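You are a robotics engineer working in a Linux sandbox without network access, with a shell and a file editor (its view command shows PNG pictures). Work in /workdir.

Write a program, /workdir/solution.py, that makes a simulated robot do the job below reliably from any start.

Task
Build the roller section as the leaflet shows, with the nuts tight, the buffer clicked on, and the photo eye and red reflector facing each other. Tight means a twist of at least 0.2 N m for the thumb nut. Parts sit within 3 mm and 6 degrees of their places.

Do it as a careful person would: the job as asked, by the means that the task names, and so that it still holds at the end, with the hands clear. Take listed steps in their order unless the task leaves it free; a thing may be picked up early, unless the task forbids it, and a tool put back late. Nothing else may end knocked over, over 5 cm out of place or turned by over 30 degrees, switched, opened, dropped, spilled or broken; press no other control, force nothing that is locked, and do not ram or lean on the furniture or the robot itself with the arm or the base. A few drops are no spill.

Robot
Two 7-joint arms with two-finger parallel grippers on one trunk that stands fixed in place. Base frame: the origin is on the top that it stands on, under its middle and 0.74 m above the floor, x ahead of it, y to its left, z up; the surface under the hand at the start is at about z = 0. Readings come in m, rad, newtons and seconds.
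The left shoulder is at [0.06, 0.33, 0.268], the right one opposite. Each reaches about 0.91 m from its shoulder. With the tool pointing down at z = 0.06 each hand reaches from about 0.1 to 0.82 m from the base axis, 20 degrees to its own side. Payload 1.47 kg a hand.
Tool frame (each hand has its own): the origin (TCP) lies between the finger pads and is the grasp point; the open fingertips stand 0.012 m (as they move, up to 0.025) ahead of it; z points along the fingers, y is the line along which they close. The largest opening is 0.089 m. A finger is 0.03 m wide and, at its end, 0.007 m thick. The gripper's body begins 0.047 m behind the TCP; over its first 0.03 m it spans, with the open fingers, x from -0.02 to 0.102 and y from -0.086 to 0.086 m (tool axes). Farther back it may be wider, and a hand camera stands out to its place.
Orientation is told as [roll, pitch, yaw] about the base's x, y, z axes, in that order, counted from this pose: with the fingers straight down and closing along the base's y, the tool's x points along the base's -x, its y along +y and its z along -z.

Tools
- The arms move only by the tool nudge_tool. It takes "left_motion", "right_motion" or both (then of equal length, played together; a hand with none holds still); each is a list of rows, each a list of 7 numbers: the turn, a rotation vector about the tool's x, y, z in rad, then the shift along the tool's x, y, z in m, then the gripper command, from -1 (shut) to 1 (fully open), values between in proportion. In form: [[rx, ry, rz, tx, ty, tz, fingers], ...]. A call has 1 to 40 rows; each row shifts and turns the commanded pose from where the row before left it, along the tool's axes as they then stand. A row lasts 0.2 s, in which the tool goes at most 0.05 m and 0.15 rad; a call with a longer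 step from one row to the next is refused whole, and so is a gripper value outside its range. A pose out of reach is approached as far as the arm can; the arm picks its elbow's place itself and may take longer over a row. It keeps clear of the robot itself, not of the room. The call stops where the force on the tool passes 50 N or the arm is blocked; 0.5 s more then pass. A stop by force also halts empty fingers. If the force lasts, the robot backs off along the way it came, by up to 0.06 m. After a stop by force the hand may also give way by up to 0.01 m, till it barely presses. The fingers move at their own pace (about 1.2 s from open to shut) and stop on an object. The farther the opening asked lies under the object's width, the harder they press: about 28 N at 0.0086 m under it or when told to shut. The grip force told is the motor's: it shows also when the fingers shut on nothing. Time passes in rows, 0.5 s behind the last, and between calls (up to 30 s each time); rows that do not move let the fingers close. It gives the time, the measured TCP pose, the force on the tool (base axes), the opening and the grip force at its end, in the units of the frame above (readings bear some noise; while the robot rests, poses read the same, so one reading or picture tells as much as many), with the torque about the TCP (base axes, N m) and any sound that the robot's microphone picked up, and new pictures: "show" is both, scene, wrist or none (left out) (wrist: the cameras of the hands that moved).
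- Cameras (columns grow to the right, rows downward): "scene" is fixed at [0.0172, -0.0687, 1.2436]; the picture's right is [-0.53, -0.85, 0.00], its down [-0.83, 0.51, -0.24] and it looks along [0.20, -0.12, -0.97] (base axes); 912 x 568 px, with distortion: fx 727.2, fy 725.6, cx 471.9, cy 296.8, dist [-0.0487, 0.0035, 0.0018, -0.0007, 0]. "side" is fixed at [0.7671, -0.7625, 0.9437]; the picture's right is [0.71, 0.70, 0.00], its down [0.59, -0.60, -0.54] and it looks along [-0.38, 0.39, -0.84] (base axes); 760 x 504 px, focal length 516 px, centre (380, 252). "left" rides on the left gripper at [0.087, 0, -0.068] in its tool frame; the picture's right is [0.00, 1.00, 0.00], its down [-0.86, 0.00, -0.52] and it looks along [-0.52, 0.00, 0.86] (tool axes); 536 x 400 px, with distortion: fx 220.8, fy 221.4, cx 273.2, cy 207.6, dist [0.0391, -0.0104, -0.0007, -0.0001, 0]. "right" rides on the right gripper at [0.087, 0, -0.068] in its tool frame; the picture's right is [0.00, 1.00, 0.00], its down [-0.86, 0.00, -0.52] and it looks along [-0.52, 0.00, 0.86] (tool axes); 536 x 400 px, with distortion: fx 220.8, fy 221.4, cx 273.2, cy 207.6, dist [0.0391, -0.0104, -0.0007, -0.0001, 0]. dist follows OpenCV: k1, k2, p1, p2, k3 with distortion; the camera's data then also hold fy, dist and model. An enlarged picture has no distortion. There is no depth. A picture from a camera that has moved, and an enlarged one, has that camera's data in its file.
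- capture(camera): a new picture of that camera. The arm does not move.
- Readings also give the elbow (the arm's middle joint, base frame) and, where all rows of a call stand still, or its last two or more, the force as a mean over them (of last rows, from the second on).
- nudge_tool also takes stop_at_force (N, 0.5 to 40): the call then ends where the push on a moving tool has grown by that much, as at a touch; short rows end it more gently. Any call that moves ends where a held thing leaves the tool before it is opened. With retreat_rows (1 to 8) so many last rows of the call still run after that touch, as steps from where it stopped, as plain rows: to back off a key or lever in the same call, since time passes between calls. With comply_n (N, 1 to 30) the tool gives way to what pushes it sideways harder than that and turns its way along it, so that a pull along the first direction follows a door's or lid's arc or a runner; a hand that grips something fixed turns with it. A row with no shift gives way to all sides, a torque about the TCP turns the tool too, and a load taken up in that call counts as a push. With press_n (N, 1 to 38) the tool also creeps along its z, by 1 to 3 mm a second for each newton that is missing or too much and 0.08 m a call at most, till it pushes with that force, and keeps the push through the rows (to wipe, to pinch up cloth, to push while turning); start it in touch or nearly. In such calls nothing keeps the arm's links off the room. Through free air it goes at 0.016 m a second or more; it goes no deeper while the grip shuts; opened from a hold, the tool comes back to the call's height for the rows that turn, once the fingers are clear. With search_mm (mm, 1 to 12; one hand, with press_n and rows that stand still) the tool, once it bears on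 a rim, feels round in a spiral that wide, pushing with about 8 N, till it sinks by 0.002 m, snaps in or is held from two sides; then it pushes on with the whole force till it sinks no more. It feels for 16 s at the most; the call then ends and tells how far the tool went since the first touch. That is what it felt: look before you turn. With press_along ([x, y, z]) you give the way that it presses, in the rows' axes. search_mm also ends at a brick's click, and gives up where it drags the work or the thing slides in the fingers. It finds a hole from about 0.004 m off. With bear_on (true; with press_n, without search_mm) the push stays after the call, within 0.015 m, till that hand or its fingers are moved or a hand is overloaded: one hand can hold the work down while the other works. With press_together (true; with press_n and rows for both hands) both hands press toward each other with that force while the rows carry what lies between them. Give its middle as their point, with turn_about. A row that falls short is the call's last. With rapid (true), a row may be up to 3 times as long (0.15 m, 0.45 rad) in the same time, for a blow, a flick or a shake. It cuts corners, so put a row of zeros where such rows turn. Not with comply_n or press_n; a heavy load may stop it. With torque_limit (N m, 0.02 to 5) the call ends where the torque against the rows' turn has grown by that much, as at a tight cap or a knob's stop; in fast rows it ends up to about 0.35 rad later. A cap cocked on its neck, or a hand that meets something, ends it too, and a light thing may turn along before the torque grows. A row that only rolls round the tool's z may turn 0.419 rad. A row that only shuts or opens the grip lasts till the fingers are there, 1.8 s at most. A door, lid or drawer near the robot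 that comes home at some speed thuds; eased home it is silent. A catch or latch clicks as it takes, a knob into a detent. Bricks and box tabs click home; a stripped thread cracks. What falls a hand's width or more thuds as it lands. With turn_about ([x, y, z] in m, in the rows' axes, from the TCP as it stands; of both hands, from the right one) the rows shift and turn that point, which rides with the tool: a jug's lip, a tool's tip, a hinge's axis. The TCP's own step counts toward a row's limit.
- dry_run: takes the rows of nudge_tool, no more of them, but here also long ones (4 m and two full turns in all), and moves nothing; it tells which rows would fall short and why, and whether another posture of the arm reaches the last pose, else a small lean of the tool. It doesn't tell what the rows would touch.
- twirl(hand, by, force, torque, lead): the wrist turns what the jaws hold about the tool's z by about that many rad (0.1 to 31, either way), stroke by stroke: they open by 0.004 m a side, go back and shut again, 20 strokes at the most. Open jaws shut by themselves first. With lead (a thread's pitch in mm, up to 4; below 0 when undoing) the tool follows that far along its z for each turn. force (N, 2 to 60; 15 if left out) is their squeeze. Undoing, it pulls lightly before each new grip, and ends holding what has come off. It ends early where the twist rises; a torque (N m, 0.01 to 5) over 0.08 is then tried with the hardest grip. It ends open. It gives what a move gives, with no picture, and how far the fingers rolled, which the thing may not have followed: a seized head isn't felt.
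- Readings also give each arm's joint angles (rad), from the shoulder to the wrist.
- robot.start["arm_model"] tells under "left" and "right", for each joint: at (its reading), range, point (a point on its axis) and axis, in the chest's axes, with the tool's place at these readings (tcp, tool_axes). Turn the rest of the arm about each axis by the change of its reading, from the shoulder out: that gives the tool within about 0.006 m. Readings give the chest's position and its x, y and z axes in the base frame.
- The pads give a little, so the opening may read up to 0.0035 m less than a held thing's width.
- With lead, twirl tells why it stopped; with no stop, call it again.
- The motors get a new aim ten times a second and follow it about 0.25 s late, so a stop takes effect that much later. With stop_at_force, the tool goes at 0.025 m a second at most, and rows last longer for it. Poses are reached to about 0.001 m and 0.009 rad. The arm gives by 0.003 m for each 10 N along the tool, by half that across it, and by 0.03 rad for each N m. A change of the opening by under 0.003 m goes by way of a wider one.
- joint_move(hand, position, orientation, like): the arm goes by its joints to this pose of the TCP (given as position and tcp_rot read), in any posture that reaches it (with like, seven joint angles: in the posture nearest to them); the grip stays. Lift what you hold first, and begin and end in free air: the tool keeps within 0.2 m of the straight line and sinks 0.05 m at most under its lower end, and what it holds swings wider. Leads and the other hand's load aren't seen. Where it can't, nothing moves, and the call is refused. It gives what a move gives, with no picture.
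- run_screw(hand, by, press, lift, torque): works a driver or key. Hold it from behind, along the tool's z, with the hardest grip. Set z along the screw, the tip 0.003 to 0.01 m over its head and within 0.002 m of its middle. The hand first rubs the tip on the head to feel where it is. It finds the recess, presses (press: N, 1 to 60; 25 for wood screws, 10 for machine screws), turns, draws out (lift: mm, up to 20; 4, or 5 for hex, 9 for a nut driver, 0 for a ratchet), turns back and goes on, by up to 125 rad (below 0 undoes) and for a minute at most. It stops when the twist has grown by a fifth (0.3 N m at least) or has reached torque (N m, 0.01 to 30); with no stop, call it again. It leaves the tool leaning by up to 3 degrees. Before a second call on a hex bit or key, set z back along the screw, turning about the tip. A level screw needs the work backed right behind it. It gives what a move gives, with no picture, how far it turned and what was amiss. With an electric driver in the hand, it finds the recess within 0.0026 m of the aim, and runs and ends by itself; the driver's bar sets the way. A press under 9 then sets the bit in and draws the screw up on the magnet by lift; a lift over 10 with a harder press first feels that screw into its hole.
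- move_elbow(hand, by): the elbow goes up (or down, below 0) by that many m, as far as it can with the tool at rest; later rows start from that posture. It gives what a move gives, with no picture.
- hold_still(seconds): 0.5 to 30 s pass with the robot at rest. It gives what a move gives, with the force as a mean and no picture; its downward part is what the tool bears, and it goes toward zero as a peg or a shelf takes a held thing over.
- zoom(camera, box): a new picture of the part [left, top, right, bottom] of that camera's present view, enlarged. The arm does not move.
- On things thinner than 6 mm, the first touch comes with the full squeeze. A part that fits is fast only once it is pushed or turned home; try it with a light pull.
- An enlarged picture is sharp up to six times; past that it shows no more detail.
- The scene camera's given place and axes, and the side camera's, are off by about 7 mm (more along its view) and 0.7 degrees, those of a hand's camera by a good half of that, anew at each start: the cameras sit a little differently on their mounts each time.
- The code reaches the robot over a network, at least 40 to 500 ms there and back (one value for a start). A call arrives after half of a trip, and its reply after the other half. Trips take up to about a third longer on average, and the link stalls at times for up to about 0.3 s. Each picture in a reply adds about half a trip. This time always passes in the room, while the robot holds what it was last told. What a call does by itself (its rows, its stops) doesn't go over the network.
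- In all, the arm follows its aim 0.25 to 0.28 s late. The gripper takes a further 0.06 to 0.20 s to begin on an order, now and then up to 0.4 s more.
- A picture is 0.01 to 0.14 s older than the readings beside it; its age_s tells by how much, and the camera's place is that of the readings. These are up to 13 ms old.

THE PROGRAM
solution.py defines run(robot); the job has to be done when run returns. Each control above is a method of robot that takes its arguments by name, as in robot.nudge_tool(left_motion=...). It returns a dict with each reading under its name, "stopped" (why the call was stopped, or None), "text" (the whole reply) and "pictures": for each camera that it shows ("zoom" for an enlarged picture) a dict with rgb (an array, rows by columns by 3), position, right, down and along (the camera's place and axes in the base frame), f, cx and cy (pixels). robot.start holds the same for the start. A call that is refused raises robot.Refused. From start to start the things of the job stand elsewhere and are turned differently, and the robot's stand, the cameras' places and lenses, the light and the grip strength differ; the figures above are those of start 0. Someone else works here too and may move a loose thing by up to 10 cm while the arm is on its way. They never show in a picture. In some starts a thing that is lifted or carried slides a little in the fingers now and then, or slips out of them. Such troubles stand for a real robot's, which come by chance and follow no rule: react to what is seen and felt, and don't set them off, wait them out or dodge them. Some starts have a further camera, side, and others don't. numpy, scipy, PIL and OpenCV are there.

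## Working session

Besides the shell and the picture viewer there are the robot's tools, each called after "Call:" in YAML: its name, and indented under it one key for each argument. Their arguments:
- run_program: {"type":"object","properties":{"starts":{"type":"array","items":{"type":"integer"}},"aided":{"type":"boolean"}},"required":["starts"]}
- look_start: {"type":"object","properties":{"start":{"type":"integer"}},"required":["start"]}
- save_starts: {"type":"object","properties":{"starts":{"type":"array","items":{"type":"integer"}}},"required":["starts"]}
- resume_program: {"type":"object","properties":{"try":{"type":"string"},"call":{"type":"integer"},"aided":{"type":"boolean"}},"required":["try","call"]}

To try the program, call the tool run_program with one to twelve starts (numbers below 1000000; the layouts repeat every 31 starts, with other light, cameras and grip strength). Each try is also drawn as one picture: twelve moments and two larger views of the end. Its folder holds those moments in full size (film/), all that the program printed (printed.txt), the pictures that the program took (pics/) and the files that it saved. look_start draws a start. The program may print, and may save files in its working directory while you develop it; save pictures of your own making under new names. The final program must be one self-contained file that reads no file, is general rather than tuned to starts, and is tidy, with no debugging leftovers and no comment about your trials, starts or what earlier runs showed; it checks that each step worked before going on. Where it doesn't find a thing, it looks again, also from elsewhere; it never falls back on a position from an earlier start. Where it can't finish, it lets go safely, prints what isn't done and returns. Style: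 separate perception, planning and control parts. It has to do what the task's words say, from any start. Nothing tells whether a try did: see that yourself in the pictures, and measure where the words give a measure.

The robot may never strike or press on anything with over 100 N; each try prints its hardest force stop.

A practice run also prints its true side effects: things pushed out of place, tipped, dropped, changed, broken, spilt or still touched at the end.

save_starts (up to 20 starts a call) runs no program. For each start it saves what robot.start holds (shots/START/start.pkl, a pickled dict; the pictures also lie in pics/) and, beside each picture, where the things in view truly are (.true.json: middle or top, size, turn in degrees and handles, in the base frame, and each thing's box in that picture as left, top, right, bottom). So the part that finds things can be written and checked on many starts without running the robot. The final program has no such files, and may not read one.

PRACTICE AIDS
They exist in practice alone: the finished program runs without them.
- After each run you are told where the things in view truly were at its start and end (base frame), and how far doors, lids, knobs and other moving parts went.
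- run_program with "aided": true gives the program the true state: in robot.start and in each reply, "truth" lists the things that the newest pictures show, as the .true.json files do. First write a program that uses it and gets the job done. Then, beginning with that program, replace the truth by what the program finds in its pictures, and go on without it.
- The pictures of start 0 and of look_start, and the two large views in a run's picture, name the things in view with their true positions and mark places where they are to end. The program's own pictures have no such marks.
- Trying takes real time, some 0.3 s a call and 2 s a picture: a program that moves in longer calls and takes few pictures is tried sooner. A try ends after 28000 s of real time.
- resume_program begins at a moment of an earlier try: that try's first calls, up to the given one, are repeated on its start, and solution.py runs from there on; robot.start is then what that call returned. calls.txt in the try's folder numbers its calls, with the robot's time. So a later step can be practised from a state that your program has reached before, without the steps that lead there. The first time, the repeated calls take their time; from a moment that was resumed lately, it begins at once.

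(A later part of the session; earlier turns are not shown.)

```bash
cd /workdir; cat src/32_find.py
```

```text
def snap(shape, guess, views, blockers, distance, angle, keep=1, axes=np.eye(3)):
    """The poses in which edges best run along the outline, from a grid of shifts along the first two of the axes
    and turns about the third."""
    step = max(1.2 * MM, distance / 7)
    steps = np.arange(-np.ceil(distance / step), np.ceil(distance / step) + 1) * step
    shifts = np.array(list(itertools.product(steps, steps))) @ axes[:, :2].T
    arm = np.linalg.norm(shape.corners @ guess[:3, :3].T @ axes[:, :2], axis=1).max()
    angles = np.linspace(-angle, angle, 2 * int(np.ceil(angle * arm / (2 * step))) + 1)
    poses, totals, lines, drawn_at = [], [], [], np.inf
    for yaw in angles:
        pose = nudged(guess, np.array([0, 0, 0, 0, 0, yaw]), axes)
        if abs(yaw - drawn_at) > 0.3:
            lines, drawn_at = outlines(shape, pose, views, blockers, 2, 90), yaw
        total = np.zeros(len(shifts))
        for line in lines:
            grain = sample(line.view.grain(round(step / line.view.pixel_size(pose[:3, 3]))),
                           line.view.project(moved(pose, line.points) + shifts[:, None]), cv2.BORDER_CONSTANT)
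            total += (grain * doubled(line.project(pose)[1])).sum(axis=2) @ line.weights
        poses.append(pose)
        totals.append(total / max(sum(line.weights.sum() for line in lines), 1.0))
    totals = np.reshape(totals, (len(angles), len(steps), len(steps)))
    peaks = np.flatnonzero(totals == maximum_filter(totals, 3, mode="nearest"))
    peaks = peaks[np.argsort(-totals.ravel()[peaks])[:keep]]
    return [shift(*shifts[peak % len(shifts)]) @ poses[peak // len(shifts)] for peak in peaks]


def colour_support(shape, pose, views, blockers):
    """How well the faces that the views show have their colours."""
    found = {}
    for view in views:
        eye = moved(inverse(pose), view.eye)
        chosen = np.flatnonzero(((unit(eye - shape.face_points) * shape.face_normals).sum(axis=1) > 0.5) & (shape.face_tints != ""))
        chosen = chosen[::max(1, len(chosen) // 200)]
        chosen = chosen[~shape.hides(shape.face_points[chosen], eye, -0.2 * MM)]
        chosen = chosen[view.sees(moved(pose, shape.face_points[chosen]), blockers)]
        for tint in set(shape.face_tints[chosen]):
            points = moved(pose, shape.face_points[chosen[shape.face_tints[chosen] == tint]])
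            found.setdefault(tint, []).extend(view.tint(tint, points))
    if not found:
        return 0.0
    return float(np.average([np.mean(values) for values in found.values()], weights=[len(v) ** 0.5 for v in found.values()]))


def edge_support(pose, lines):
    """The share of the outlines that lies on edges; the views that show the most and the clearest count the most."""
    if not lines:
        return 0.0
    supports = np.array([line.support(pose) for line in lines])
    return float(np.average(supports, weights=np.array([line.share for line in lines]) ** 2 * (supports + 0.2)))


def judged(kind, pose, lines, blockers):
    """The thing in this pose, scored from 0 to 1 by its edges, its colours and how much of it is seen."""
    colours = colour_support(kind.shape, pose, [line.view for line in lines], blockers) if kind.tint else 1.0
    seen = sum(line.share for line in lines) / kind.enough
    return Thing(kind, pose, edge_support(pose, lines) / kind.clarity * min(1.0, colours / 0.75) * min(1.0, seen))


def surest(things):
    return max(things, key=lambda thing: thing.score)


def refined(kind, guess, views, blockers, distance=6 * MM, angle=0.06, keep=1):
    """The best of the resting poses round a guess."""
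    return surest(judged(kind, *fit(kind.shape, pose, views, blockers, reaches=(2.5, 1.5, 1)), blockers)
                  for pose in snap(kind.shape, guess, views, blockers, distance, angle, keep))


class Map:
    """A grid on a level plane, onto which pictures are thrown."""

    def __init__(self, low, high, cell=3 * MM):
        self.low, self.high, self.cell = np.array(low), np.array(high), cell
        self.size = tuple(int(n) for n in (self.high - self.low) / cell)

    def around(self, point, distance):
        """The part of the map near a point."""
        point = np.clip(point[:2], self.low, self.high)
        return Map(np.maximum(self.low, point - distance), np.minimum(self.high, point + distance), self.cell)

    def cells(self, points):
        """The row and the column of each point's cell."""
        cells = np.clip(np.round((points[..., :2] - self.low) / self.cell), 0, np.array(self.size) - 1).astype(int)
        return cells[..., 1], cells[..., 0]

    def relief(self, things):
        """How high the things reach over each cell. Studs and posts are too thin to count."""
        spots = self.low + self.cell * np.indices(self.size[::-1])[::-1].reshape(2, -1).T
        heights = np.zeros(len(spots), np.float32)
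        for solid in (solid.placed(thing.pose) for thing in things for solid in thing.kind.shape.solids):
            near = ((spots > solid.points[:, :2].min(axis=0)) & (spots < solid.points[:, :2].max(axis=0))).all(axis=1)
            rise, room = solid.planes[:, 2], -(spots[near] @ solid.planes[:, :2].T + solid.planes[:, 3])
            top = np.where(rise >= 0, room / np.maximum(rise, 1e-9), np.inf).min(axis=1)
            bottom = np.where(rise < 0, room / np.minimum(rise, -1e-9), -np.inf).max(axis=1)
            heights[near] = np.maximum(heights[near], np.where(top >= bottom, top, 0.0))
        return cv2.erode(heights.reshape(self.size[::-1]), np.ones((3, 3), np.uint8))

    def evidence(self, views, known, tint, heights):
        """From -1 where the views don't show the colour to 1 where they do at all of these heights; 0 where they show
        nothing but the known things."""
        totals = np.zeros((len(heights), *self.size[::-1]), np.float32)
        weights = np.full_like(totals, 0.05)
        for view in views:
            mask = unexplained(view, known)
            shown = (2 * view.tint(tint) - 1) * mask
            lens = np.column_stack([np.eye(3)[:, :2] * view.focal, [*(view.centre + view.camera.skew * view.focal), 1]])
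            for height, total, weight in zip(heights, totals, weights):
                plane = np.array([[self.cell, 0, self.low[0]], [0, self.cell, self.low[1]], [0, 0, height], [0, 0, 1]])
                warp = dict(M=lens @ inverse(view.pose)[:3] @ plane, dsize=self.size, flags=cv2.INTER_LINEAR | cv2.WARP_INVERSE_MAP)
                total += cv2.warpPerspective(shown, **warp)
                weight += cv2.warpPerspective(mask, **warp)
        return (totals / weights).min(axis=0)

    def free_space(self, points):
        """How far each cell is from the nearest of the points, as seen from above."""
        cells = np.round((points[:, :2] - self.low) / self.cell).astype(int)
        cells = cells[((cells >= 0) & (cells < self.size)).all(axis=1)]
        empty = np.ones(self.size[::-1], np.uint8)
        empty[cells[:, 1], cells[:, 0]] = 0
        empty = cv2.morphologyEx(empty, cv2.MORPH_OPEN, np.ones((11, 11), np.uint8))
        return cv2.distanceTransform(empty, cv2.DIST_L2, 5) * np.float32(self.cell)

    def stencil(self, polygons, yaw):
        """Positive over the turned polygons and negative just round them."""
        half = int(max(np.linalg.norm(polygon, axis=1).max() for polygon in polygons) / self.cell) + 5
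        inside = np.zeros((2 * half + 1, 2 * half + 1), np.uint8)
        for polygon in polygons:
            corners = (polygon @ turn(z=yaw)[:2, :2].T / self.cell + half) * 16
            cv2.fillConvexPoly(inside, cv2.convexHull(corners.astype(np.int32)), 1, shift=4)
        around = cv2.dilate(inside, np.ones((7, 7), np.uint8)) - cv2.dilate(inside, np.ones((3, 3), np.uint8))
        return (inside / inside.sum() - around / around.sum()).astype(np.float32) / 2

    def matches(self, evidence, polygons, period):
        """Yields places and turns at which the polygons fit the evidence, the best first."""
        arm = max(np.linalg.norm(polygon, axis=1).max() for polygon in polygons)
        yaws = np.linspace(0, period, int(np.ceil(period * arm / (3 * self.cell))), endpoint=False)
        best, best_yaw = np.zeros_like(evidence), np.zeros_like(evidence)
        for yaw in yaws:
            response = cv2.filter2D(evidence, -1, self.stencil(polygons, yaw), borderType=cv2.BORDER_CONSTANT)
            best_yaw[response > best] = yaw
            best = np.maximum(best, response)
        while best.max() > 0.18:
            row, column = np.unravel_index(best.argmax(), best.shape)
            cv2.circle(best, (int(column), int(row)), int(max(4, min(0.25 * arm, 0.02) / self.cell)), 0.0, -1)
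            yield flat_pose(*(self.low + self.cell * np.array([column, row])), best_yaw[row, column])


WITHIN_REACH = Map((-0.1, -0.95), (0.85, 0.95))


def cover(image, view, solids, pose, value):
    """Paints over what these solids take up in a view."""
    for solid in solids:
        corners = moved(pose, solid.points)
        if (moved(inverse(view.pose), corners)[:, 2] > 0.01).any():
            cv2.fillConvexPoly(image, cv2.convexHull(np.clip(view.project(corners), -2e4, 2e4).astype(np.int32)), value)


def unexplained(view, things):
    """1 where a picture shows neither the robot nor one of these things."""
    mask = np.ones(view.size[::-1], np.float32)
    for shape, pose in [(view.fingers, view.tool), (STAND, np.eye(4))] + [(t.kind.shape, t.pose) for t in things]:
        cover(mask, view, shape.solids, pose, 0.0)
    return mask


def laid(kind, attitude, level=0.0):
    """The pose of a part that rests in this attitude on a level above the origin."""
    return shift(z=level - moved(attitude, kind.shape.corners)[:, 2].min()) @ attitude


def ground_levels(kind, position, known):
    """The levels on which a part might rest at this position."""
    levels = [0.0, RACK_LEVEL] if kind in ROLLERS and not any(thing.kind is RACK for thing in known) else [0.0]
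    for thing in known:
        local, shape = moved(inverse(thing.pose), position)[:2], thing.kind.shape
        if (local > shape.low[:2]).all() and (local < shape.high[:2]).all():
            if thing.kind is PLATE:
                levels = [PLATE_TOP * MM]
            elif thing.kind is RACK and kind in ROLLERS:
                levels = [RACK_LEVEL]
    return levels


def grounded(kind, seed, attitude, views, known, distance, angle, keep=1):
    """The best pose near a spot of the map for a part that rests there in this attitude."""
    thing = surest(refined(kind, seed @ laid(kind, attitude, level), views, known, distance, angle, keep)
                   for level in ground_levels(kind, seed[:3, 3], known))
    return best_of_lookalikes(thing, views, known) if thing.score > 0.15 else thing


def colour_gains(thing, rivals, views, blockers):
    """From -1 to 1, how much better each rival pose fits the part's colour, where the two silhouettes differ."""
    kind = thing.kind
    tinted = [solid for solid in kind.shape.solids if solid.tint == kind.tint]
    gains, areas = np.zeros(len(rivals)), np.full(len(rivals), 100.0)
    for view in views:
        if view.frames(view.project(moved(thing.pose, kind.shape.skin[::10]))).any():
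            own, *others = silhouettes = np.zeros((1 + len(rivals), *view.size[::-1]), np.float32)
            for silhouette, pose in zip(silhouettes, (thing.pose, *rivals)):
                cover(silhouette, view, tinted, pose, 1.0)
            changes = (others - own) * unexplained(view, blockers)
            changes *= [cv2.erode(np.abs(change), np.ones((5, 5), np.uint8)) for change in changes]
            gains += (changes * (2 * view.tint(kind.tint) - 1)).sum(axis=(1, 2))
            areas += np.abs(changes).sum(axis=(1, 2))
    return gains / areas


def slid_along(thing, views, blockers, distance=25 * MM):
    """A long part's sides look the same all along it, but its colour tells where it ends. Gives the pose this far along
    its axis, either way, that fits the colour clearly better, or None."""
    if thing.kind not in (*LONG_PARTS, RED_ROLLER):
        return None
    rivals = [thing.pose @ shift(way * distance) for way in (1, -1)]
    gains = colour_gains(thing, rivals, views, blockers)
    return rivals[gains.argmax()] if gains.max() > 0.4 else None


def best_of_lookalikes(thing, views, blockers):
    """A slotted thing looks much the same one slot further on, and a cube of a part when turned, so these are tried too."""
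    kind, middle = thing.kind, moved(thing.pose, thing.kind.shape.middle)
    if kind is RAIL:
        for _ in range(3):
            pose = slid_along(thing, views, blockers, SLOT_PITCH)
            if pose is None:
                break
            thing = replace(refined(kind, pose, views, blockers, 4 * MM, 0.0), askew=thing.askew)
        return thing
    if kind is RACK:
        poses = [thing.pose @ shift(way * SLOT_PITCH) for way in (1, -1)]
    elif kind in (EYE, REFLECTOR) and not thing.askew:
        poses = [shift(*middle) @ spin @ shift(*-middle) @ thing.pose for spin in spins(4)[1:]]
    else:
        return thing
    best = surest([thing] + [refined(kind, pose, views, blockers, 4 * MM, 0.0) for pose in poses])
    return best_of_lookalikes(best, views, blockers) if best is not thing and kind is RACK else best


def spot_under(pose):
    return flat_pose(*pose[:2, 3], yaw_of(pose))


def find_parts(kind, views, known, count, area, attitudes=(np.eye(4),)):
    """Up to this many parts of a kind that are not among the known things, the surest first."""
    opaque = [thing for thing in known if thing.kind is not RACK]
    rivals = [thing for thing in known if thing.kind not in (RACK, PLATE)] if kind is not RACK else []
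    found = []
    for attitude in attitudes:
        tint, solids = ("shiny", HIGHLIGHT) if kind is STEEL_ROLLER else (kind.tint, kind.shape.solids)
        tinted = [moved(laid(kind, attitude), solid.points) for solid in solids if solid.tint == tint]
        low, high = np.percentile(np.vstack(tinted)[:, 2], [0, 100])
        evidence = area.evidence(views, opaque, tint, [low + share * (high - low) for share in (0.4, 0.8)])
        period = 2 * np.pi / (kind.spin if abs(attitude[2, 2]) > 0.9 else 1)
        if kind.shape.radius > 0.035:
            turning = min(0.25, 0.018 / kind.shape.radius), 3 if kind is STEEL_ROLLER else 1
        else:
            turning = (0.0, 1) if period < 1 else (period / 2, 4)
        seeds = list(itertools.islice(area.matches(evidence, [points[:, :2] for points in tinted], period), 3 * count + 3))
        sure = []
        while seeds and len(sure) < count:
            seed = seeds.pop(0)
            if any(overlap(Thing(kind, seed @ laid(kind, attitude)), thing) for thing in sure):
                continue
            thing = grounded(kind, seed, attitude, views, known + sure, 10 * MM, *turning)
            if thing.score > LIKELY and not any(overlap(thing, rival) for rival in rivals + sure):
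                if kind in ROLLERS and not any(overlap(thing, earlier) for earlier in found):
                    seeds += [spot_under(thing.pose) @ shift(y=way * SLOT_PITCH) for way in (1, -1)]
                found.append(thing)
                sure += [thing] if thing.score > SURE else []
    return distinct(found)[:count]


def distinct(things):
    """The things without those that are only less sure guesses at another, the surest first."""
    chosen = []
    for thing in sorted(things, key=lambda thing: -thing.score):
        if not any(overlap(thing, better) for better in chosen):
            chosen.append(thing)
    return chosen


def overlap(first, second):
    """Whether two things would take up the same room."""
    if np.linalg.norm(first.pose[:3, 3] - second.pose[:3, 3]) > 2 * (first.kind.shape.radius + second.kind.shape.radius):
        return False
    shape = first.kind.shape
    inner = moved(inverse(second.pose) @ first.pose, shape.face_points - 2.5 * MM * shape.face_normals)
    return bool((second.kind.shape.distance(inner) < 0).mean() > 0.04)


def find_plate(views):
    """The plate, found by its grey face and then, either way round, by its outline in the views that show it best."""
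    area = Map(WITHIN_REACH.low, WITHIN_REACH.high, 6 * MM)
    evidence = area.evidence(views, [], "plain", [PLATE_TOP * MM])
    best = Thing(PLATE, np.eye(4), 0.0)
    for seed in itertools.islice(area.matches(evidence, [PLATE.shape.solids[0].points[:, :2]], np.pi), 8):
        for guess in (seed, seed @ turn(z=np.pi)):
            for line in outlines(PLATE.shape, guess, views, [], 2):
                if line.share > 0.3:
                    best = surest([best, refined(PLATE, guess, [line.view], [], 25 * MM, 0.1)])
        if best.score > SURE:
            break
    return best if best.score > LIKELY else None


def find_table(views):
    """The table top: it ends at the first long straight edge on either side of the robot."""
    limits = []
    for side in (-1, 1):
        ys = side * np.arange(0.40, WITHIN_REACH.high[1], 0.004)
        points = np.array([[(x, y, 0.0) for x in np.arange(-0.05, 0.75, 0.01)] for y in ys])
        total, count = np.zeros(points.shape[:2]), np.zeros(points.shape[:2])
        for view in views:
            pixels = view.project(points)
            along = unit(view.project(points + (MM, 0, 0)) - pixels)
            agreement = -(sample(view.grain(3), pixels) * doubled(along)).sum(axis=-1)
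            total, count = total + view.frames(pixels) * agreement, count + view.frames(pixels)
        support = (total / np.maximum(count, 1)).sum(axis=1) / np.maximum((count > 0).sum(axis=1), 40)
        edges = ys[support > max(0.42, 0.7 * support.max())]
        limits.append(edges[0] if len(edges) else ys[-1])
    return Map((WITHIN_REACH.low[0], limits[0]), (WITHIN_REACH.high[0], limits[1]))


def find_leaflet(views, plate, table):
    """The leaflet, found by the patch of the table that its foot covers. It faces the robot."""
    area = Map((0.25, table.low[1]), (1.0, table.high[1]), 6 * MM)
    covered = -area.evidence(views, [plate], "table", [0.0])
    foot = LEAFLET.shape.solids[1].points[:, :2]
    for seed in area.matches(covered, [foot - foot.mean(axis=0)], np.pi):
        guess = flat_pose(*seed[:2, 3], wrapped(yaw_of(seed), np.pi)) @ shift(*-foot.mean(axis=0))
        if abs(yaw_of(guess)) < 0.8 and not overlap(plate, Thing(LEAFLET, guess)):
            return surest([Thing(LEAFLET, guess, LIKELY), refined(LEAFLET, guess, views, [plate], 14 * MM, 0.05)])
    return None


def calibrate(things, views, loose=False):
    """Adjusts the cameras' mounts and the resting things' poses together, so that all views agree.

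    With loose, the mounts may be far off, and each view first finds the things for itself."""
    cameras = list(dict.fromkeys(view.camera for view in views))
    first_thing = 8 * len(cameras)
    freedom = np.concatenate([[5 * MM] * 3 + [0.008] * 3 + [0.006] * 2] * len(cameras) + [resting(20 * MM)] * len(things))
    values = np.zeros(len(freedom))
    for camera, own in zip(cameras, values[:first_thing].reshape(-1, 8)):
        error = inverse(CAMERA_MOUNT) @ camera.mount
        own[:] = [*error[:3, 3], *rotation_vector(error), *camera.skew]
    for round_index, reach in enumerate((3, 2.5, 1.5, 1)):
        lines = []
        for index, thing in enumerate(things):
            shape, others = thing.kind.shape, [t for t in things if t is not thing]
            for line in outlines(shape, thing.pose, views, others, len(views)):
                pose = thing.pose
                if loose and round_index == 0:
                    pose = snap(shape, pose, [line.view], others, 20 * MM, 0.04)[0]
                    pose = fit(shape, pose, [line.view], others, np.array([0.01, 0.01, 0.006, 0.01, 0.01, 0.02]))[0]
                    if line.share < 0.25 or line.support(pose) < 0.5:
                        continue
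                line.match(pose, reach * MM)
                lines.append((index, line))
        for _ in range(6 if round_index == 0 else 2):
            matrix, vector = np.eye(len(values)), -values / freedom
            for index, line in lines:
                misses, weights, slopes, local = line.equations(things[index].pose)
                columns = np.r_[8 * cameras.index(line.view.camera) + np.arange(8), first_thing + 6 * index + np.arange(6)]
                slopes = np.column_stack([-slopes, -np.cross(local, slopes), line.normals * line.view.focal,
                                          line.pose_slopes(things[index].pose, slopes, np.eye(3))]) * freedom[columns]
                matrix[np.ix_(columns, columns)] += slopes.T @ (slopes * weights[:, None])
                vector[columns] -= slopes.T @ (weights * misses)
            step = np.linalg.solve(matrix, vector) * freedom
            values[:first_thing] += step[:first_thing]
            for camera, own in zip(cameras, values[:first_thing].reshape(-1, 8)):
                camera.mount, camera.skew = CAMERA_MOUNT @ twist(own), own[6:].copy()
            for thing, own in zip(things, step[first_thing:].reshape(-1, 6)):
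                thing.pose = nudged(thing.pose, own, np.eye(3))
```

```bash
cd /workdir; cat src/33_askew.py src/34_scene.py
```

```text
class Clues:
    """What one view shows of a part's colour, and of edges that the known things do not account for."""

    def __init__(self, view, kind, known):
        self.view, self.tint = view, view.tint(kind.tint)
        expected = np.zeros_like(view.directions)
        for thing in known:
            line = Outline(view, thing.kind.shape, thing.pose, [each for each in known if each is not thing], 10 ** 4)
            if thing.kind is STEEL_ROLLER and line.share > 0:
                along = unit(np.diff(view.project(moved(thing.pose, [(-0.02, 0, 0), (0.02, 0, 0)])), axis=0)[0])
                cover(expected, view, thing.kind.shape.solids[:1], thing.pose, (-doubled(along)).tolist())
            for pixel, normal in zip(*line.project(thing.pose)):
                cv2.circle(expected, np.round(pixel).astype(int).tolist(), 3, doubled(normal).tolist(), -1)
        open_view = unexplained(view, [thing for thing in known if thing.kind is LEAFLET])
        novelty = 1 - 0.8 * np.clip((unit(view.directions) * expected).sum(axis=2), 0.0, 1.0)
        self.edges = (view.directions * (novelty * (0.3 + 0.7 * open_view))[..., None]).astype(np.float32)
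        busy = cv2.GaussianBlur(np.linalg.norm(self.edges, axis=2) ** 2, (0, 0), 6)
        self.hints = cv2.GaussianBlur(self.tint, (0, 0), 2) * (0.03 + np.minimum(busy, 0.3)) * open_view

    def read(self, image, local):
        """The image's values at points in the camera's axes (three rows), zero outside it, and which points are inside."""
        view = self.view
        middle = (view.centre + view.camera.skew * view.focal + 0.5).astype(np.float32)
        scale = np.float32(view.focal) / np.maximum(local[2], np.float32(0.01))
        columns, rows = ((local[axis] * scale + middle[axis]).astype(np.int32) for axis in (0, 1))
        framed = (columns > 2) & (columns < view.size[0] - 3) & (rows > 2) & (rows < view.size[1] - 3)
        return image.ravel().take((rows * view.size[0] + columns) * framed) * framed, framed

    def local(self, points):
        return moved(inverse(self.view.pose), points).T.astype(np.float32)


def turned(turns, points):
    """All points under all turns: an array of axes by turns by points."""
    return (turns.transpose(1, 0, 2).reshape(-1, 3).astype(np.float32) @ points.T.astype(np.float32)).reshape(3, len(turns), -1)


class Swarm:
    """Many guesses at the pose of a part that may lie any way on top of the known things, bred till a few are left."""

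    def __init__(self, kind, views, known, area):
        self.kind, self.area, self.relief = kind, area, area.relief(known)
        self.clues = [Clues(view, kind, known) for view in views]
        self.random = np.random.default_rng(0)
        shape = kind.shape
        edges = self.random.permutation(len(shape.edge_points))[:{NUT: 260, RED_ROLLER: 700, STEEL_ROLLER: 700}.get(kind, 130)]
        self.points, self.tangents = shape.edge_points[edges] - shape.middle, shape.tangents[edges]
        self.sides = np.array([shape.first[edges], shape.second[edges]], np.float32)
        self.sharp, self.weights = shape.sharp[edges], shape.edge_weights[edges]
        faces = self.random.permutation(np.flatnonzero(shape.face_tints == kind.tint))[:40]
        self.inside = 0.8 * (shape.face_points[faces] - shape.middle)
        self.skin = self.random.permutation(shape.skin)[:80] - shape.middle

    def hinted_points(self, count):
        """Points in space, drawn where the views agree that there is something of the part's colour."""
        points = np.zeros((300000, 3))
        points[:, :2] = self.random.uniform(self.area.low, self.area.high, (len(points), 2))
        points[:, 2] = self.relief[self.area.cells(points)] + 4 * MM + self.random.exponential(0.02, len(points))
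        hints, framed = np.sum([clue.read(clue.hints, clue.local(points)) for clue in self.clues], axis=0, dtype=float)
        weights = (hints / np.maximum(framed, 2)) ** 4 + 1e-15
        return points[self.random.choice(len(points), count, p=weights / weights.sum())]

    def first_guesses(self, count):
        """Turns and middles of the part laid along pairs of hinted points."""
        points, length = self.hinted_points(1500), 2 * self.kind.shape.radius
        distances = np.linalg.norm(points[:, None] - points, axis=2)
        pairs = np.argwhere((distances > 0.25 * length) & (distances < 0.95 * length))
        starts, ends = points[pairs[self.random.integers(len(pairs), size=count)].T] if len(pairs) else (points, points + MM)
        along, count = unit(ends - starts), len(starts)
        pitches = -np.arcsin(along[:, 2]) * (1.0 if length > 0.12 else self.random.random(count))
        headings = np.column_stack([self.random.normal(0, 0.25, count), pitches, np.arctan2(along[:, 1], along[:, 0])])
        attitudes = np.array(self.kind.attitudes)[self.random.integers(len(self.kind.attitudes), size=count), :3, :3]
        slack = (0.9 * length - np.linalg.norm(ends - starts, axis=1)) * self.random.uniform(-0.5, 0.5, count)
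        return Rotation.from_euler("xyz", headings).as_matrix() @ attitudes, (starts + ends) / 2 + slack[:, None] * along

    def outline_match(self, clue, turns, middles, blur):
        """For each guess, how well its outline runs along the clue's edges, and how much of it is in the picture."""
        view = clue.view
        eyes = np.einsum("nji,nj->ni", turns, view.eye - middles).astype(np.float32)
        first, second = (eyes @ side.T > (side * self.points).sum(axis=1) for side in self.sides)
        chosen = np.flatnonzero((first ^ second) | (first & second & self.sharp))
        guess, edge = np.divmod(chosen, len(self.points))
        weights = self.weights[edge] * np.where((first ^ second).take(chosen), 1.0, 0.4)
        points, tangents = (turned(view.pose[:3, :3].T @ turns, each).reshape(3, -1).take(chosen, axis=1)
                            for each in (self.points, self.tangents))
        points += clue.local(middles).take(guess, axis=1)
        dx, dy = tangents[:2] * points[2] - points[:2] * tangents[2]
        spread = max(0.8, blur / view.pixel_size(np.array([*middles[0, :2], 0.03])))
        grain, framed = clue.read(cv2.GaussianBlur(clue.edges, (0, 0), spread).view(np.complex64), points)
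        agreement = (grain.real * (dy * dy - dx * dx) - grain.imag * 2 * dx * dy) / (dx * dx + dy * dy + 1e-12)
        total, matched, seen = (np.bincount(guess, weights * each, len(turns)) for each in (1.0, agreement, framed))
        return np.array([matched, seen]) / np.maximum(total, 1.0)

    def rated(self, turns, middles, blur):
        """The middles, raised out of the known things, and how well each guess meets the clues."""
        skin = np.moveaxis(turned(turns, self.skin), 0, -1) + middles[:, None]
        sunk = (self.relief[self.area.cells(skin)] - skin[..., 2]).max(axis=1)
        middles = middles + np.maximum(sunk - 1.5 * MM, 0.0)[:, None] * UP
        edges, shares = sum(self.outline_match(clue, turns, middles, blur) for clue in self.clues)
        colours = 0.0
        for clue in self.clues:
            inside = turned(clue.view.pose[:3, :3].T @ turns, self.inside) + clue.local(middles)[..., None]
            colours += clue.read(clue.tint, inside)[0].mean(axis=1)
        floating = np.clip(-sunk / 0.06 - 0.1, 0.0, 0.6)
        return middles, np.maximum(edges, 0.0) * colours / np.maximum(shares, 1.7) ** 2 * (1 - floating)

    def fittest(self, turns, middles, ratings, count):
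        """The best guesses, without those that are nearly the same as a better one."""
        order = np.argsort(-ratings)[:20 * count]
        spans = np.abs(turns[order] * (self.kind.shape.high - self.kind.shape.low) / 2).reshape(-1, 9)
        ups = turns[order, 2] * 6 * MM * (self.kind not in ROLLERS)
        marks = np.column_stack([middles[order], spans * (1 if self.kind not in ROLLERS else np.tile([1, 0, 0], 3)), ups])
        chosen = []
        for index, mark in enumerate(marks):
            if len(chosen) < count and (not chosen or np.abs(marks[chosen] - mark).max(axis=1).min() > 4 * MM):
                chosen.append(index)
        return turns[order[chosen]], middles[order[chosen]]

    def poses(self):
        turns, middles = self.first_guesses(8000)
        turns, middles = self.fittest(turns, *self.rated(turns, middles, 3 * MM), 120)
        halves = (self.kind.shape.high - self.kind.shape.low) / 2
        levers = np.sqrt(halves @ halves - halves ** 2)
        for spread, count in ((6, 80), (5, 50), (4, 30), (3, 20), (2, 14), (1.5, 10), (1, 8)):
            brood = 4000 // len(turns)
            steps = self.random.normal(0, spread * MM, (len(turns), brood, 6)) * self.random.random((len(turns), brood, 1))
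            steps[:, 0], steps[..., 0] = 0.0, steps[..., 0] * max(1.0, halves[0] / 0.03)
            swings = Rotation.from_rotvec((steps[..., 3:] / levers).reshape(-1, 3)).as_matrix()
            middles = (middles[:, None] + steps[..., :3] @ turns.transpose(0, 2, 1)).reshape(-1, 3)
            turns = np.repeat(turns, brood, axis=0) @ swings
            middles, ratings = self.rated(turns, middles, (0.5 + 0.4 * spread) * MM)
            best = ratings.reshape(-1, brood).argmax(axis=1) + np.arange(0, len(turns), brood)
            turns, middles = self.fittest(turns[best], middles[best], ratings[best], count)
        return [pose_of(middle - rotation @ self.kind.shape.middle, rotation) for rotation, middle in zip(turns, middles)]


def settled(thing, views, known):
    """The same part lying flat, if that is much the same pose or explains the views as well."""
    kind = thing.kind
    pose, attitude = max(itertools.product([thing.pose @ same for same in kind.symmetries], kind.attitudes),
                         key=lambda pair: pair[0][2, :3] @ pair[1][2, :3])
    if pose[2, :3] @ attitude[2, :3] > 0.97:
        flat = grounded(kind, spot_under(pose @ inverse(attitude)), attitude, views, known, 3 * MM, 0.02)
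        apart = np.abs(moved(pose, kind.shape.corners)[:, 2] - moved(flat.pose, kind.shape.corners)[:, 2]).max()
        if flat.score > (0.6 if apart < 4 * MM else 0.92) * thing.score:
            return flat
    return thing


def turned_over(thing, views, known):
    """Whether a rail or a buffer really lies the other way up. Its outline is much the same, so what tells is how many
    edges each way accounts for."""
    def accounted(pose):
        lines = outlines(thing.kind.shape, pose, views, known, points=10 ** 4)
        return sum((line.support(pose) - 0.3) * line.weights.sum() for line in lines)

    return thing.kind in (RAIL, BUFFER) and accounted(thing.pose @ FLIP) > accounted(thing.pose)


def find_anyhow(kind, views, known, area, guesses=()):
    """What may be a part of this kind in the area, however it lies, the surest first."""
    found = find_parts(kind, views, known, 1, area, kind.attitudes)
    if not found or found[0].score < 0.85:
        freedom = np.array([4 * MM] * 3 + [0.2] * 3)
        for guess in [thing.pose for thing in (*found, *guesses)] + Swarm(kind, views, known, area).poses():
            pose, lines = fit(kind.shape, guess, views, known, freedom, reaches=(3, 2, 1.5, 1))
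            thing = Thing(kind, plainest(kind, pose), judged(kind, pose, lines, known).score, askew=True)
            if thing.score > LIKELY and not any(overlap(thing, each) for each in known):
                found.append(thing)
    found = [settled(best_of_lookalikes(thing, views, known), views, known) if thing.askew else thing
             for thing in distinct(found)[:2]]
    for thing in found:
        if turned_over(thing, views, known):
            thing.pose = thing.pose @ FLIP
    return found


class Scene:
    """What is known to stand on the table. Parts that are built in are kept by their places on the plate."""

    def __init__(self, plate, views):
        self.plate, self.built, self.loose = plate, [], []
        self.table = find_table(views)
        self.leaflet = find_leaflet(views, plate, self.table)

    @property
    def assembly(self):
        return [self.plate] + [Thing(step.kind, self.plate.pose @ step.place) for step in self.built]

    @property
    def things(self):
        return self.assembly + ([self.leaflet] if self.leaflet else []) + self.loose

    def without(self, thing):
        return [each for each in self.things if each is not thing]

    def loose_of(self, kind):
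        return [thing for thing in self.loose if thing.kind is kind]

    def lacking(self, kind):
        return kind.count - sum(thing.kind is kind for thing in self.things)

    def add_parts(self, views, kinds):
        """Looks in these views for the upright parts of these kinds that are not yet known."""
        for kind in kinds:
            if self.lacking(kind) > 0:
                self.loose += find_parts(kind, views, self.things, self.lacking(kind), self.table)

    def take_stock(self, views):
        """Finds all loose things. The rollers hide the rack, and the rack tells how high they lie, so they come twice."""
        self.add_parts(views, (RAIL, BAR, *ROLLERS, RACK))
        rollers = [thing for thing in self.loose if thing.kind in ROLLERS]
        for roller in rollers:
            again = grounded(roller.kind, spot_under(roller.pose), np.eye(4), views, self.without(roller), 8 * MM, 0.03)
            roller.pose, roller.score = again.pose, again.score
        self.loose = [thing for thing in self.loose if thing not in rollers or thing.score > SURE]
        self.add_parts(views, PARTS)

    def follow(self, thing, views):
        """A loose thing as these views show it near its known pose, or None if too little of it is in view."""
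        others = self.without(thing)
        views = [line.view for line in outlines(thing.kind.shape, thing.pose, views, others, 2) if line.share > 0.6]
        if not views:
            return None
        now = judged(thing.kind, *fit(thing.kind.shape, thing.pose, views, others, resting(4 * MM, 0.1)), others)
        if now.score < SURE:
            now = surest([now, refined(thing.kind, thing.pose, views, others, 12 * MM, 0.15)])
        return best_of_lookalikes(now, views, others) if thing.kind in (EYE, REFLECTOR) and not thing.askew else now

    def refresh(self, views):
        """Brings the loose things in these views up to date, and returns those that have gone from their places."""
        gone = []
        for thing in self.loose:
            now = self.follow(thing, views)
            if now and now.score > 0.42 and not (thing.askew and now.score < 0.8 * thing.score):
                thing.pose, thing.score = now.pose, now.score
            elif now and now.score < 0.25 and thing.kind is not RACK:
                gone.append(thing)
        return gone

    def confirm(self, thing, high, close):
        """Whether a high view and a close one, which may show only a piece of a loose thing, have it in its known pose."""
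        others = self.without(thing)
        if slid_along(thing, [high, close], others) is not None:
            print("  slid", thing.kind.name)
            return False
        pose, lines = fit(thing.kind.shape, thing.pose, [close], others, resting(2 * MM, 0.03), reaches=(2.5, 1.5, 1))
        print("  near", thing.kind.name, round(edge_support(pose, lines) / thing.kind.clarity, 2), [round(l.share, 2) for l in lines], np.round((pose - thing.pose)[:2, 3] / MM, 1))
        if edge_support(pose, lines) < 0.45 * thing.kind.clarity or gap(pose, thing.pose)[0] > 4 * MM:
            return False
        thing.pose = between(thing.pose, pose, 0.5)
        return True

    def refresh_plate(self, views, also=(), far=False):
        """Follows shifts of the plate. It is recognised by all that is built on it, and then measured by its own edges,
        since the parts have some play. Tells whether it was recognised."""
        kind, before, others = assembly_kind(tuple(self.built)), self.plate.pose, self.loose + list(also)
        now = judged(kind, *fit(kind.shape, before, views, others, resting(3 * MM, 0.015)), others)
        if now.score < SURE:
            guesses = [before, *(snap(kind.shape, before, views, others, 0.11, 0.6, 5) if far else ())]
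            now = surest([now] + [refined(kind, guess, views, others, 20 * MM, 0.1) for guess in guesses])
        if now.score < 0.42:
            return False
        others += [Thing(step.kind, now.pose @ step.place) for step in self.built]
        pose, lines = fit(PLATE.shape, now.pose, views, others, resting(3 * MM, 0.015), reaches=(2.5, 1.5, 1, 1))
        if sum(line.share for line in lines) < 0.12 or edge_support(pose, lines) < 0.45:
            pose = now.pose
        print("  plate", round(now.score, 2), np.round((pose - before)[:2, 3] / MM, 1))
        self.plate.pose = between(before, pose, 0.6) if gap(before, pose)[0] < 2.5 * MM else pose
        return True

    def is_at(self, step, pose):
        """Whether a part in this pose is at a step's place; a nut may still be up on its thread."""
        error = min((inverse(self.plate.pose @ step.place) @ pose @ same for same in step.kind.symmetries),
                    key=lambda error: -np.trace(error))
        angles = rotation_vector(error) * (step.kind not in ROLLERS, 1, step.kind is not NUT)
        return (np.linalg.norm(error[:2, 3]) < 5 * MM and abs(error[2, 3]) < 3.5 * MM + THREAD_LENGTH * (step.kind is NUT)
                and np.linalg.norm(angles[:2]) < 0.25 and abs(angles[2]) < 0.09)

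    def shows_built(self, step, views):
        """Whether these views show a built-in part at its place."""
        place = self.plate.pose @ step.place
        others = [thing for thing in self.things if not np.array_equal(thing.pose, place)]
        freedom = np.array([4 * MM, 4 * MM, 2 * MM, 0.02, 0.02, 0.1])
        guesses = [shift(z=THREAD_LENGTH) @ place, place] if step.kind is NUT else [place]
        found = surest(judged(step.kind, *fit(step.kind.shape, guess, views, others, freedom), others) for guess in guesses)
        print("  verify", round(found.score, 2), np.round((inverse(self.plate.pose) @ (found.pose - place))[:3, 3] / MM, 1), round(np.degrees(wrapped(yaw_of(found.pose) - yaw_of(place))), 1))
        return found.score > 0.5 and self.is_at(step, found.pose) and not (step.kind is RAIL and turned_over(found, views, others))


def slip_in_hand(kind, guess, view):
    """How a gripped part has slid along the pads (in the tool's axes) and turned between them, as far as a view tells.

    The camera sees a nut only well enough to tell the sum of its two slides, and a bar has no marks along it."""
    axes = view.tool[:3, [2, 0, 1]]
    freedom = np.array([4 * MM, 4 * MM, 1.5 * MM, 0.02, 0.02, 0.1])
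    best = judged(kind, *fit(kind.shape, guess, [view], (), freedom, axes, (2.5, 1.5, 1, 1)), ())
    for pose in snap(kind.shape, guess, [view], (), 14 * MM, 0.45, 2, axes):
        slid = judged(kind, *fit(kind.shape, pose, [view], (), freedom, axes, (1.5, 1, 1)), ())
        best = slid if slid.score > 1.1 * best.score else best
    across, _, forward = view.tool[:3, :3].T @ (best.pose - guess)[:3, 3]
    pitch = rotation_vector(best.pose @ inverse(guess)) @ view.tool[:3, 1]
    print("  in hand", kind.name, round(best.score, 2), round(across / MM, 1), round(forward / MM, 1), round(np.degrees(pitch), 1))
    if kind is NUT:
        across, forward = min(across + forward, 0.0), max(across + forward, 0.0)
    least = (np.inf if kind is BAR else 3.5 * MM, 2.2 * MM, 0.07 if kind in ROLLERS else 3 * MM / kind.shape.radius)
    slip = np.array([across, forward, pitch])
    return slip * (np.abs(slip) > least) * (best.score > 0.3)
```

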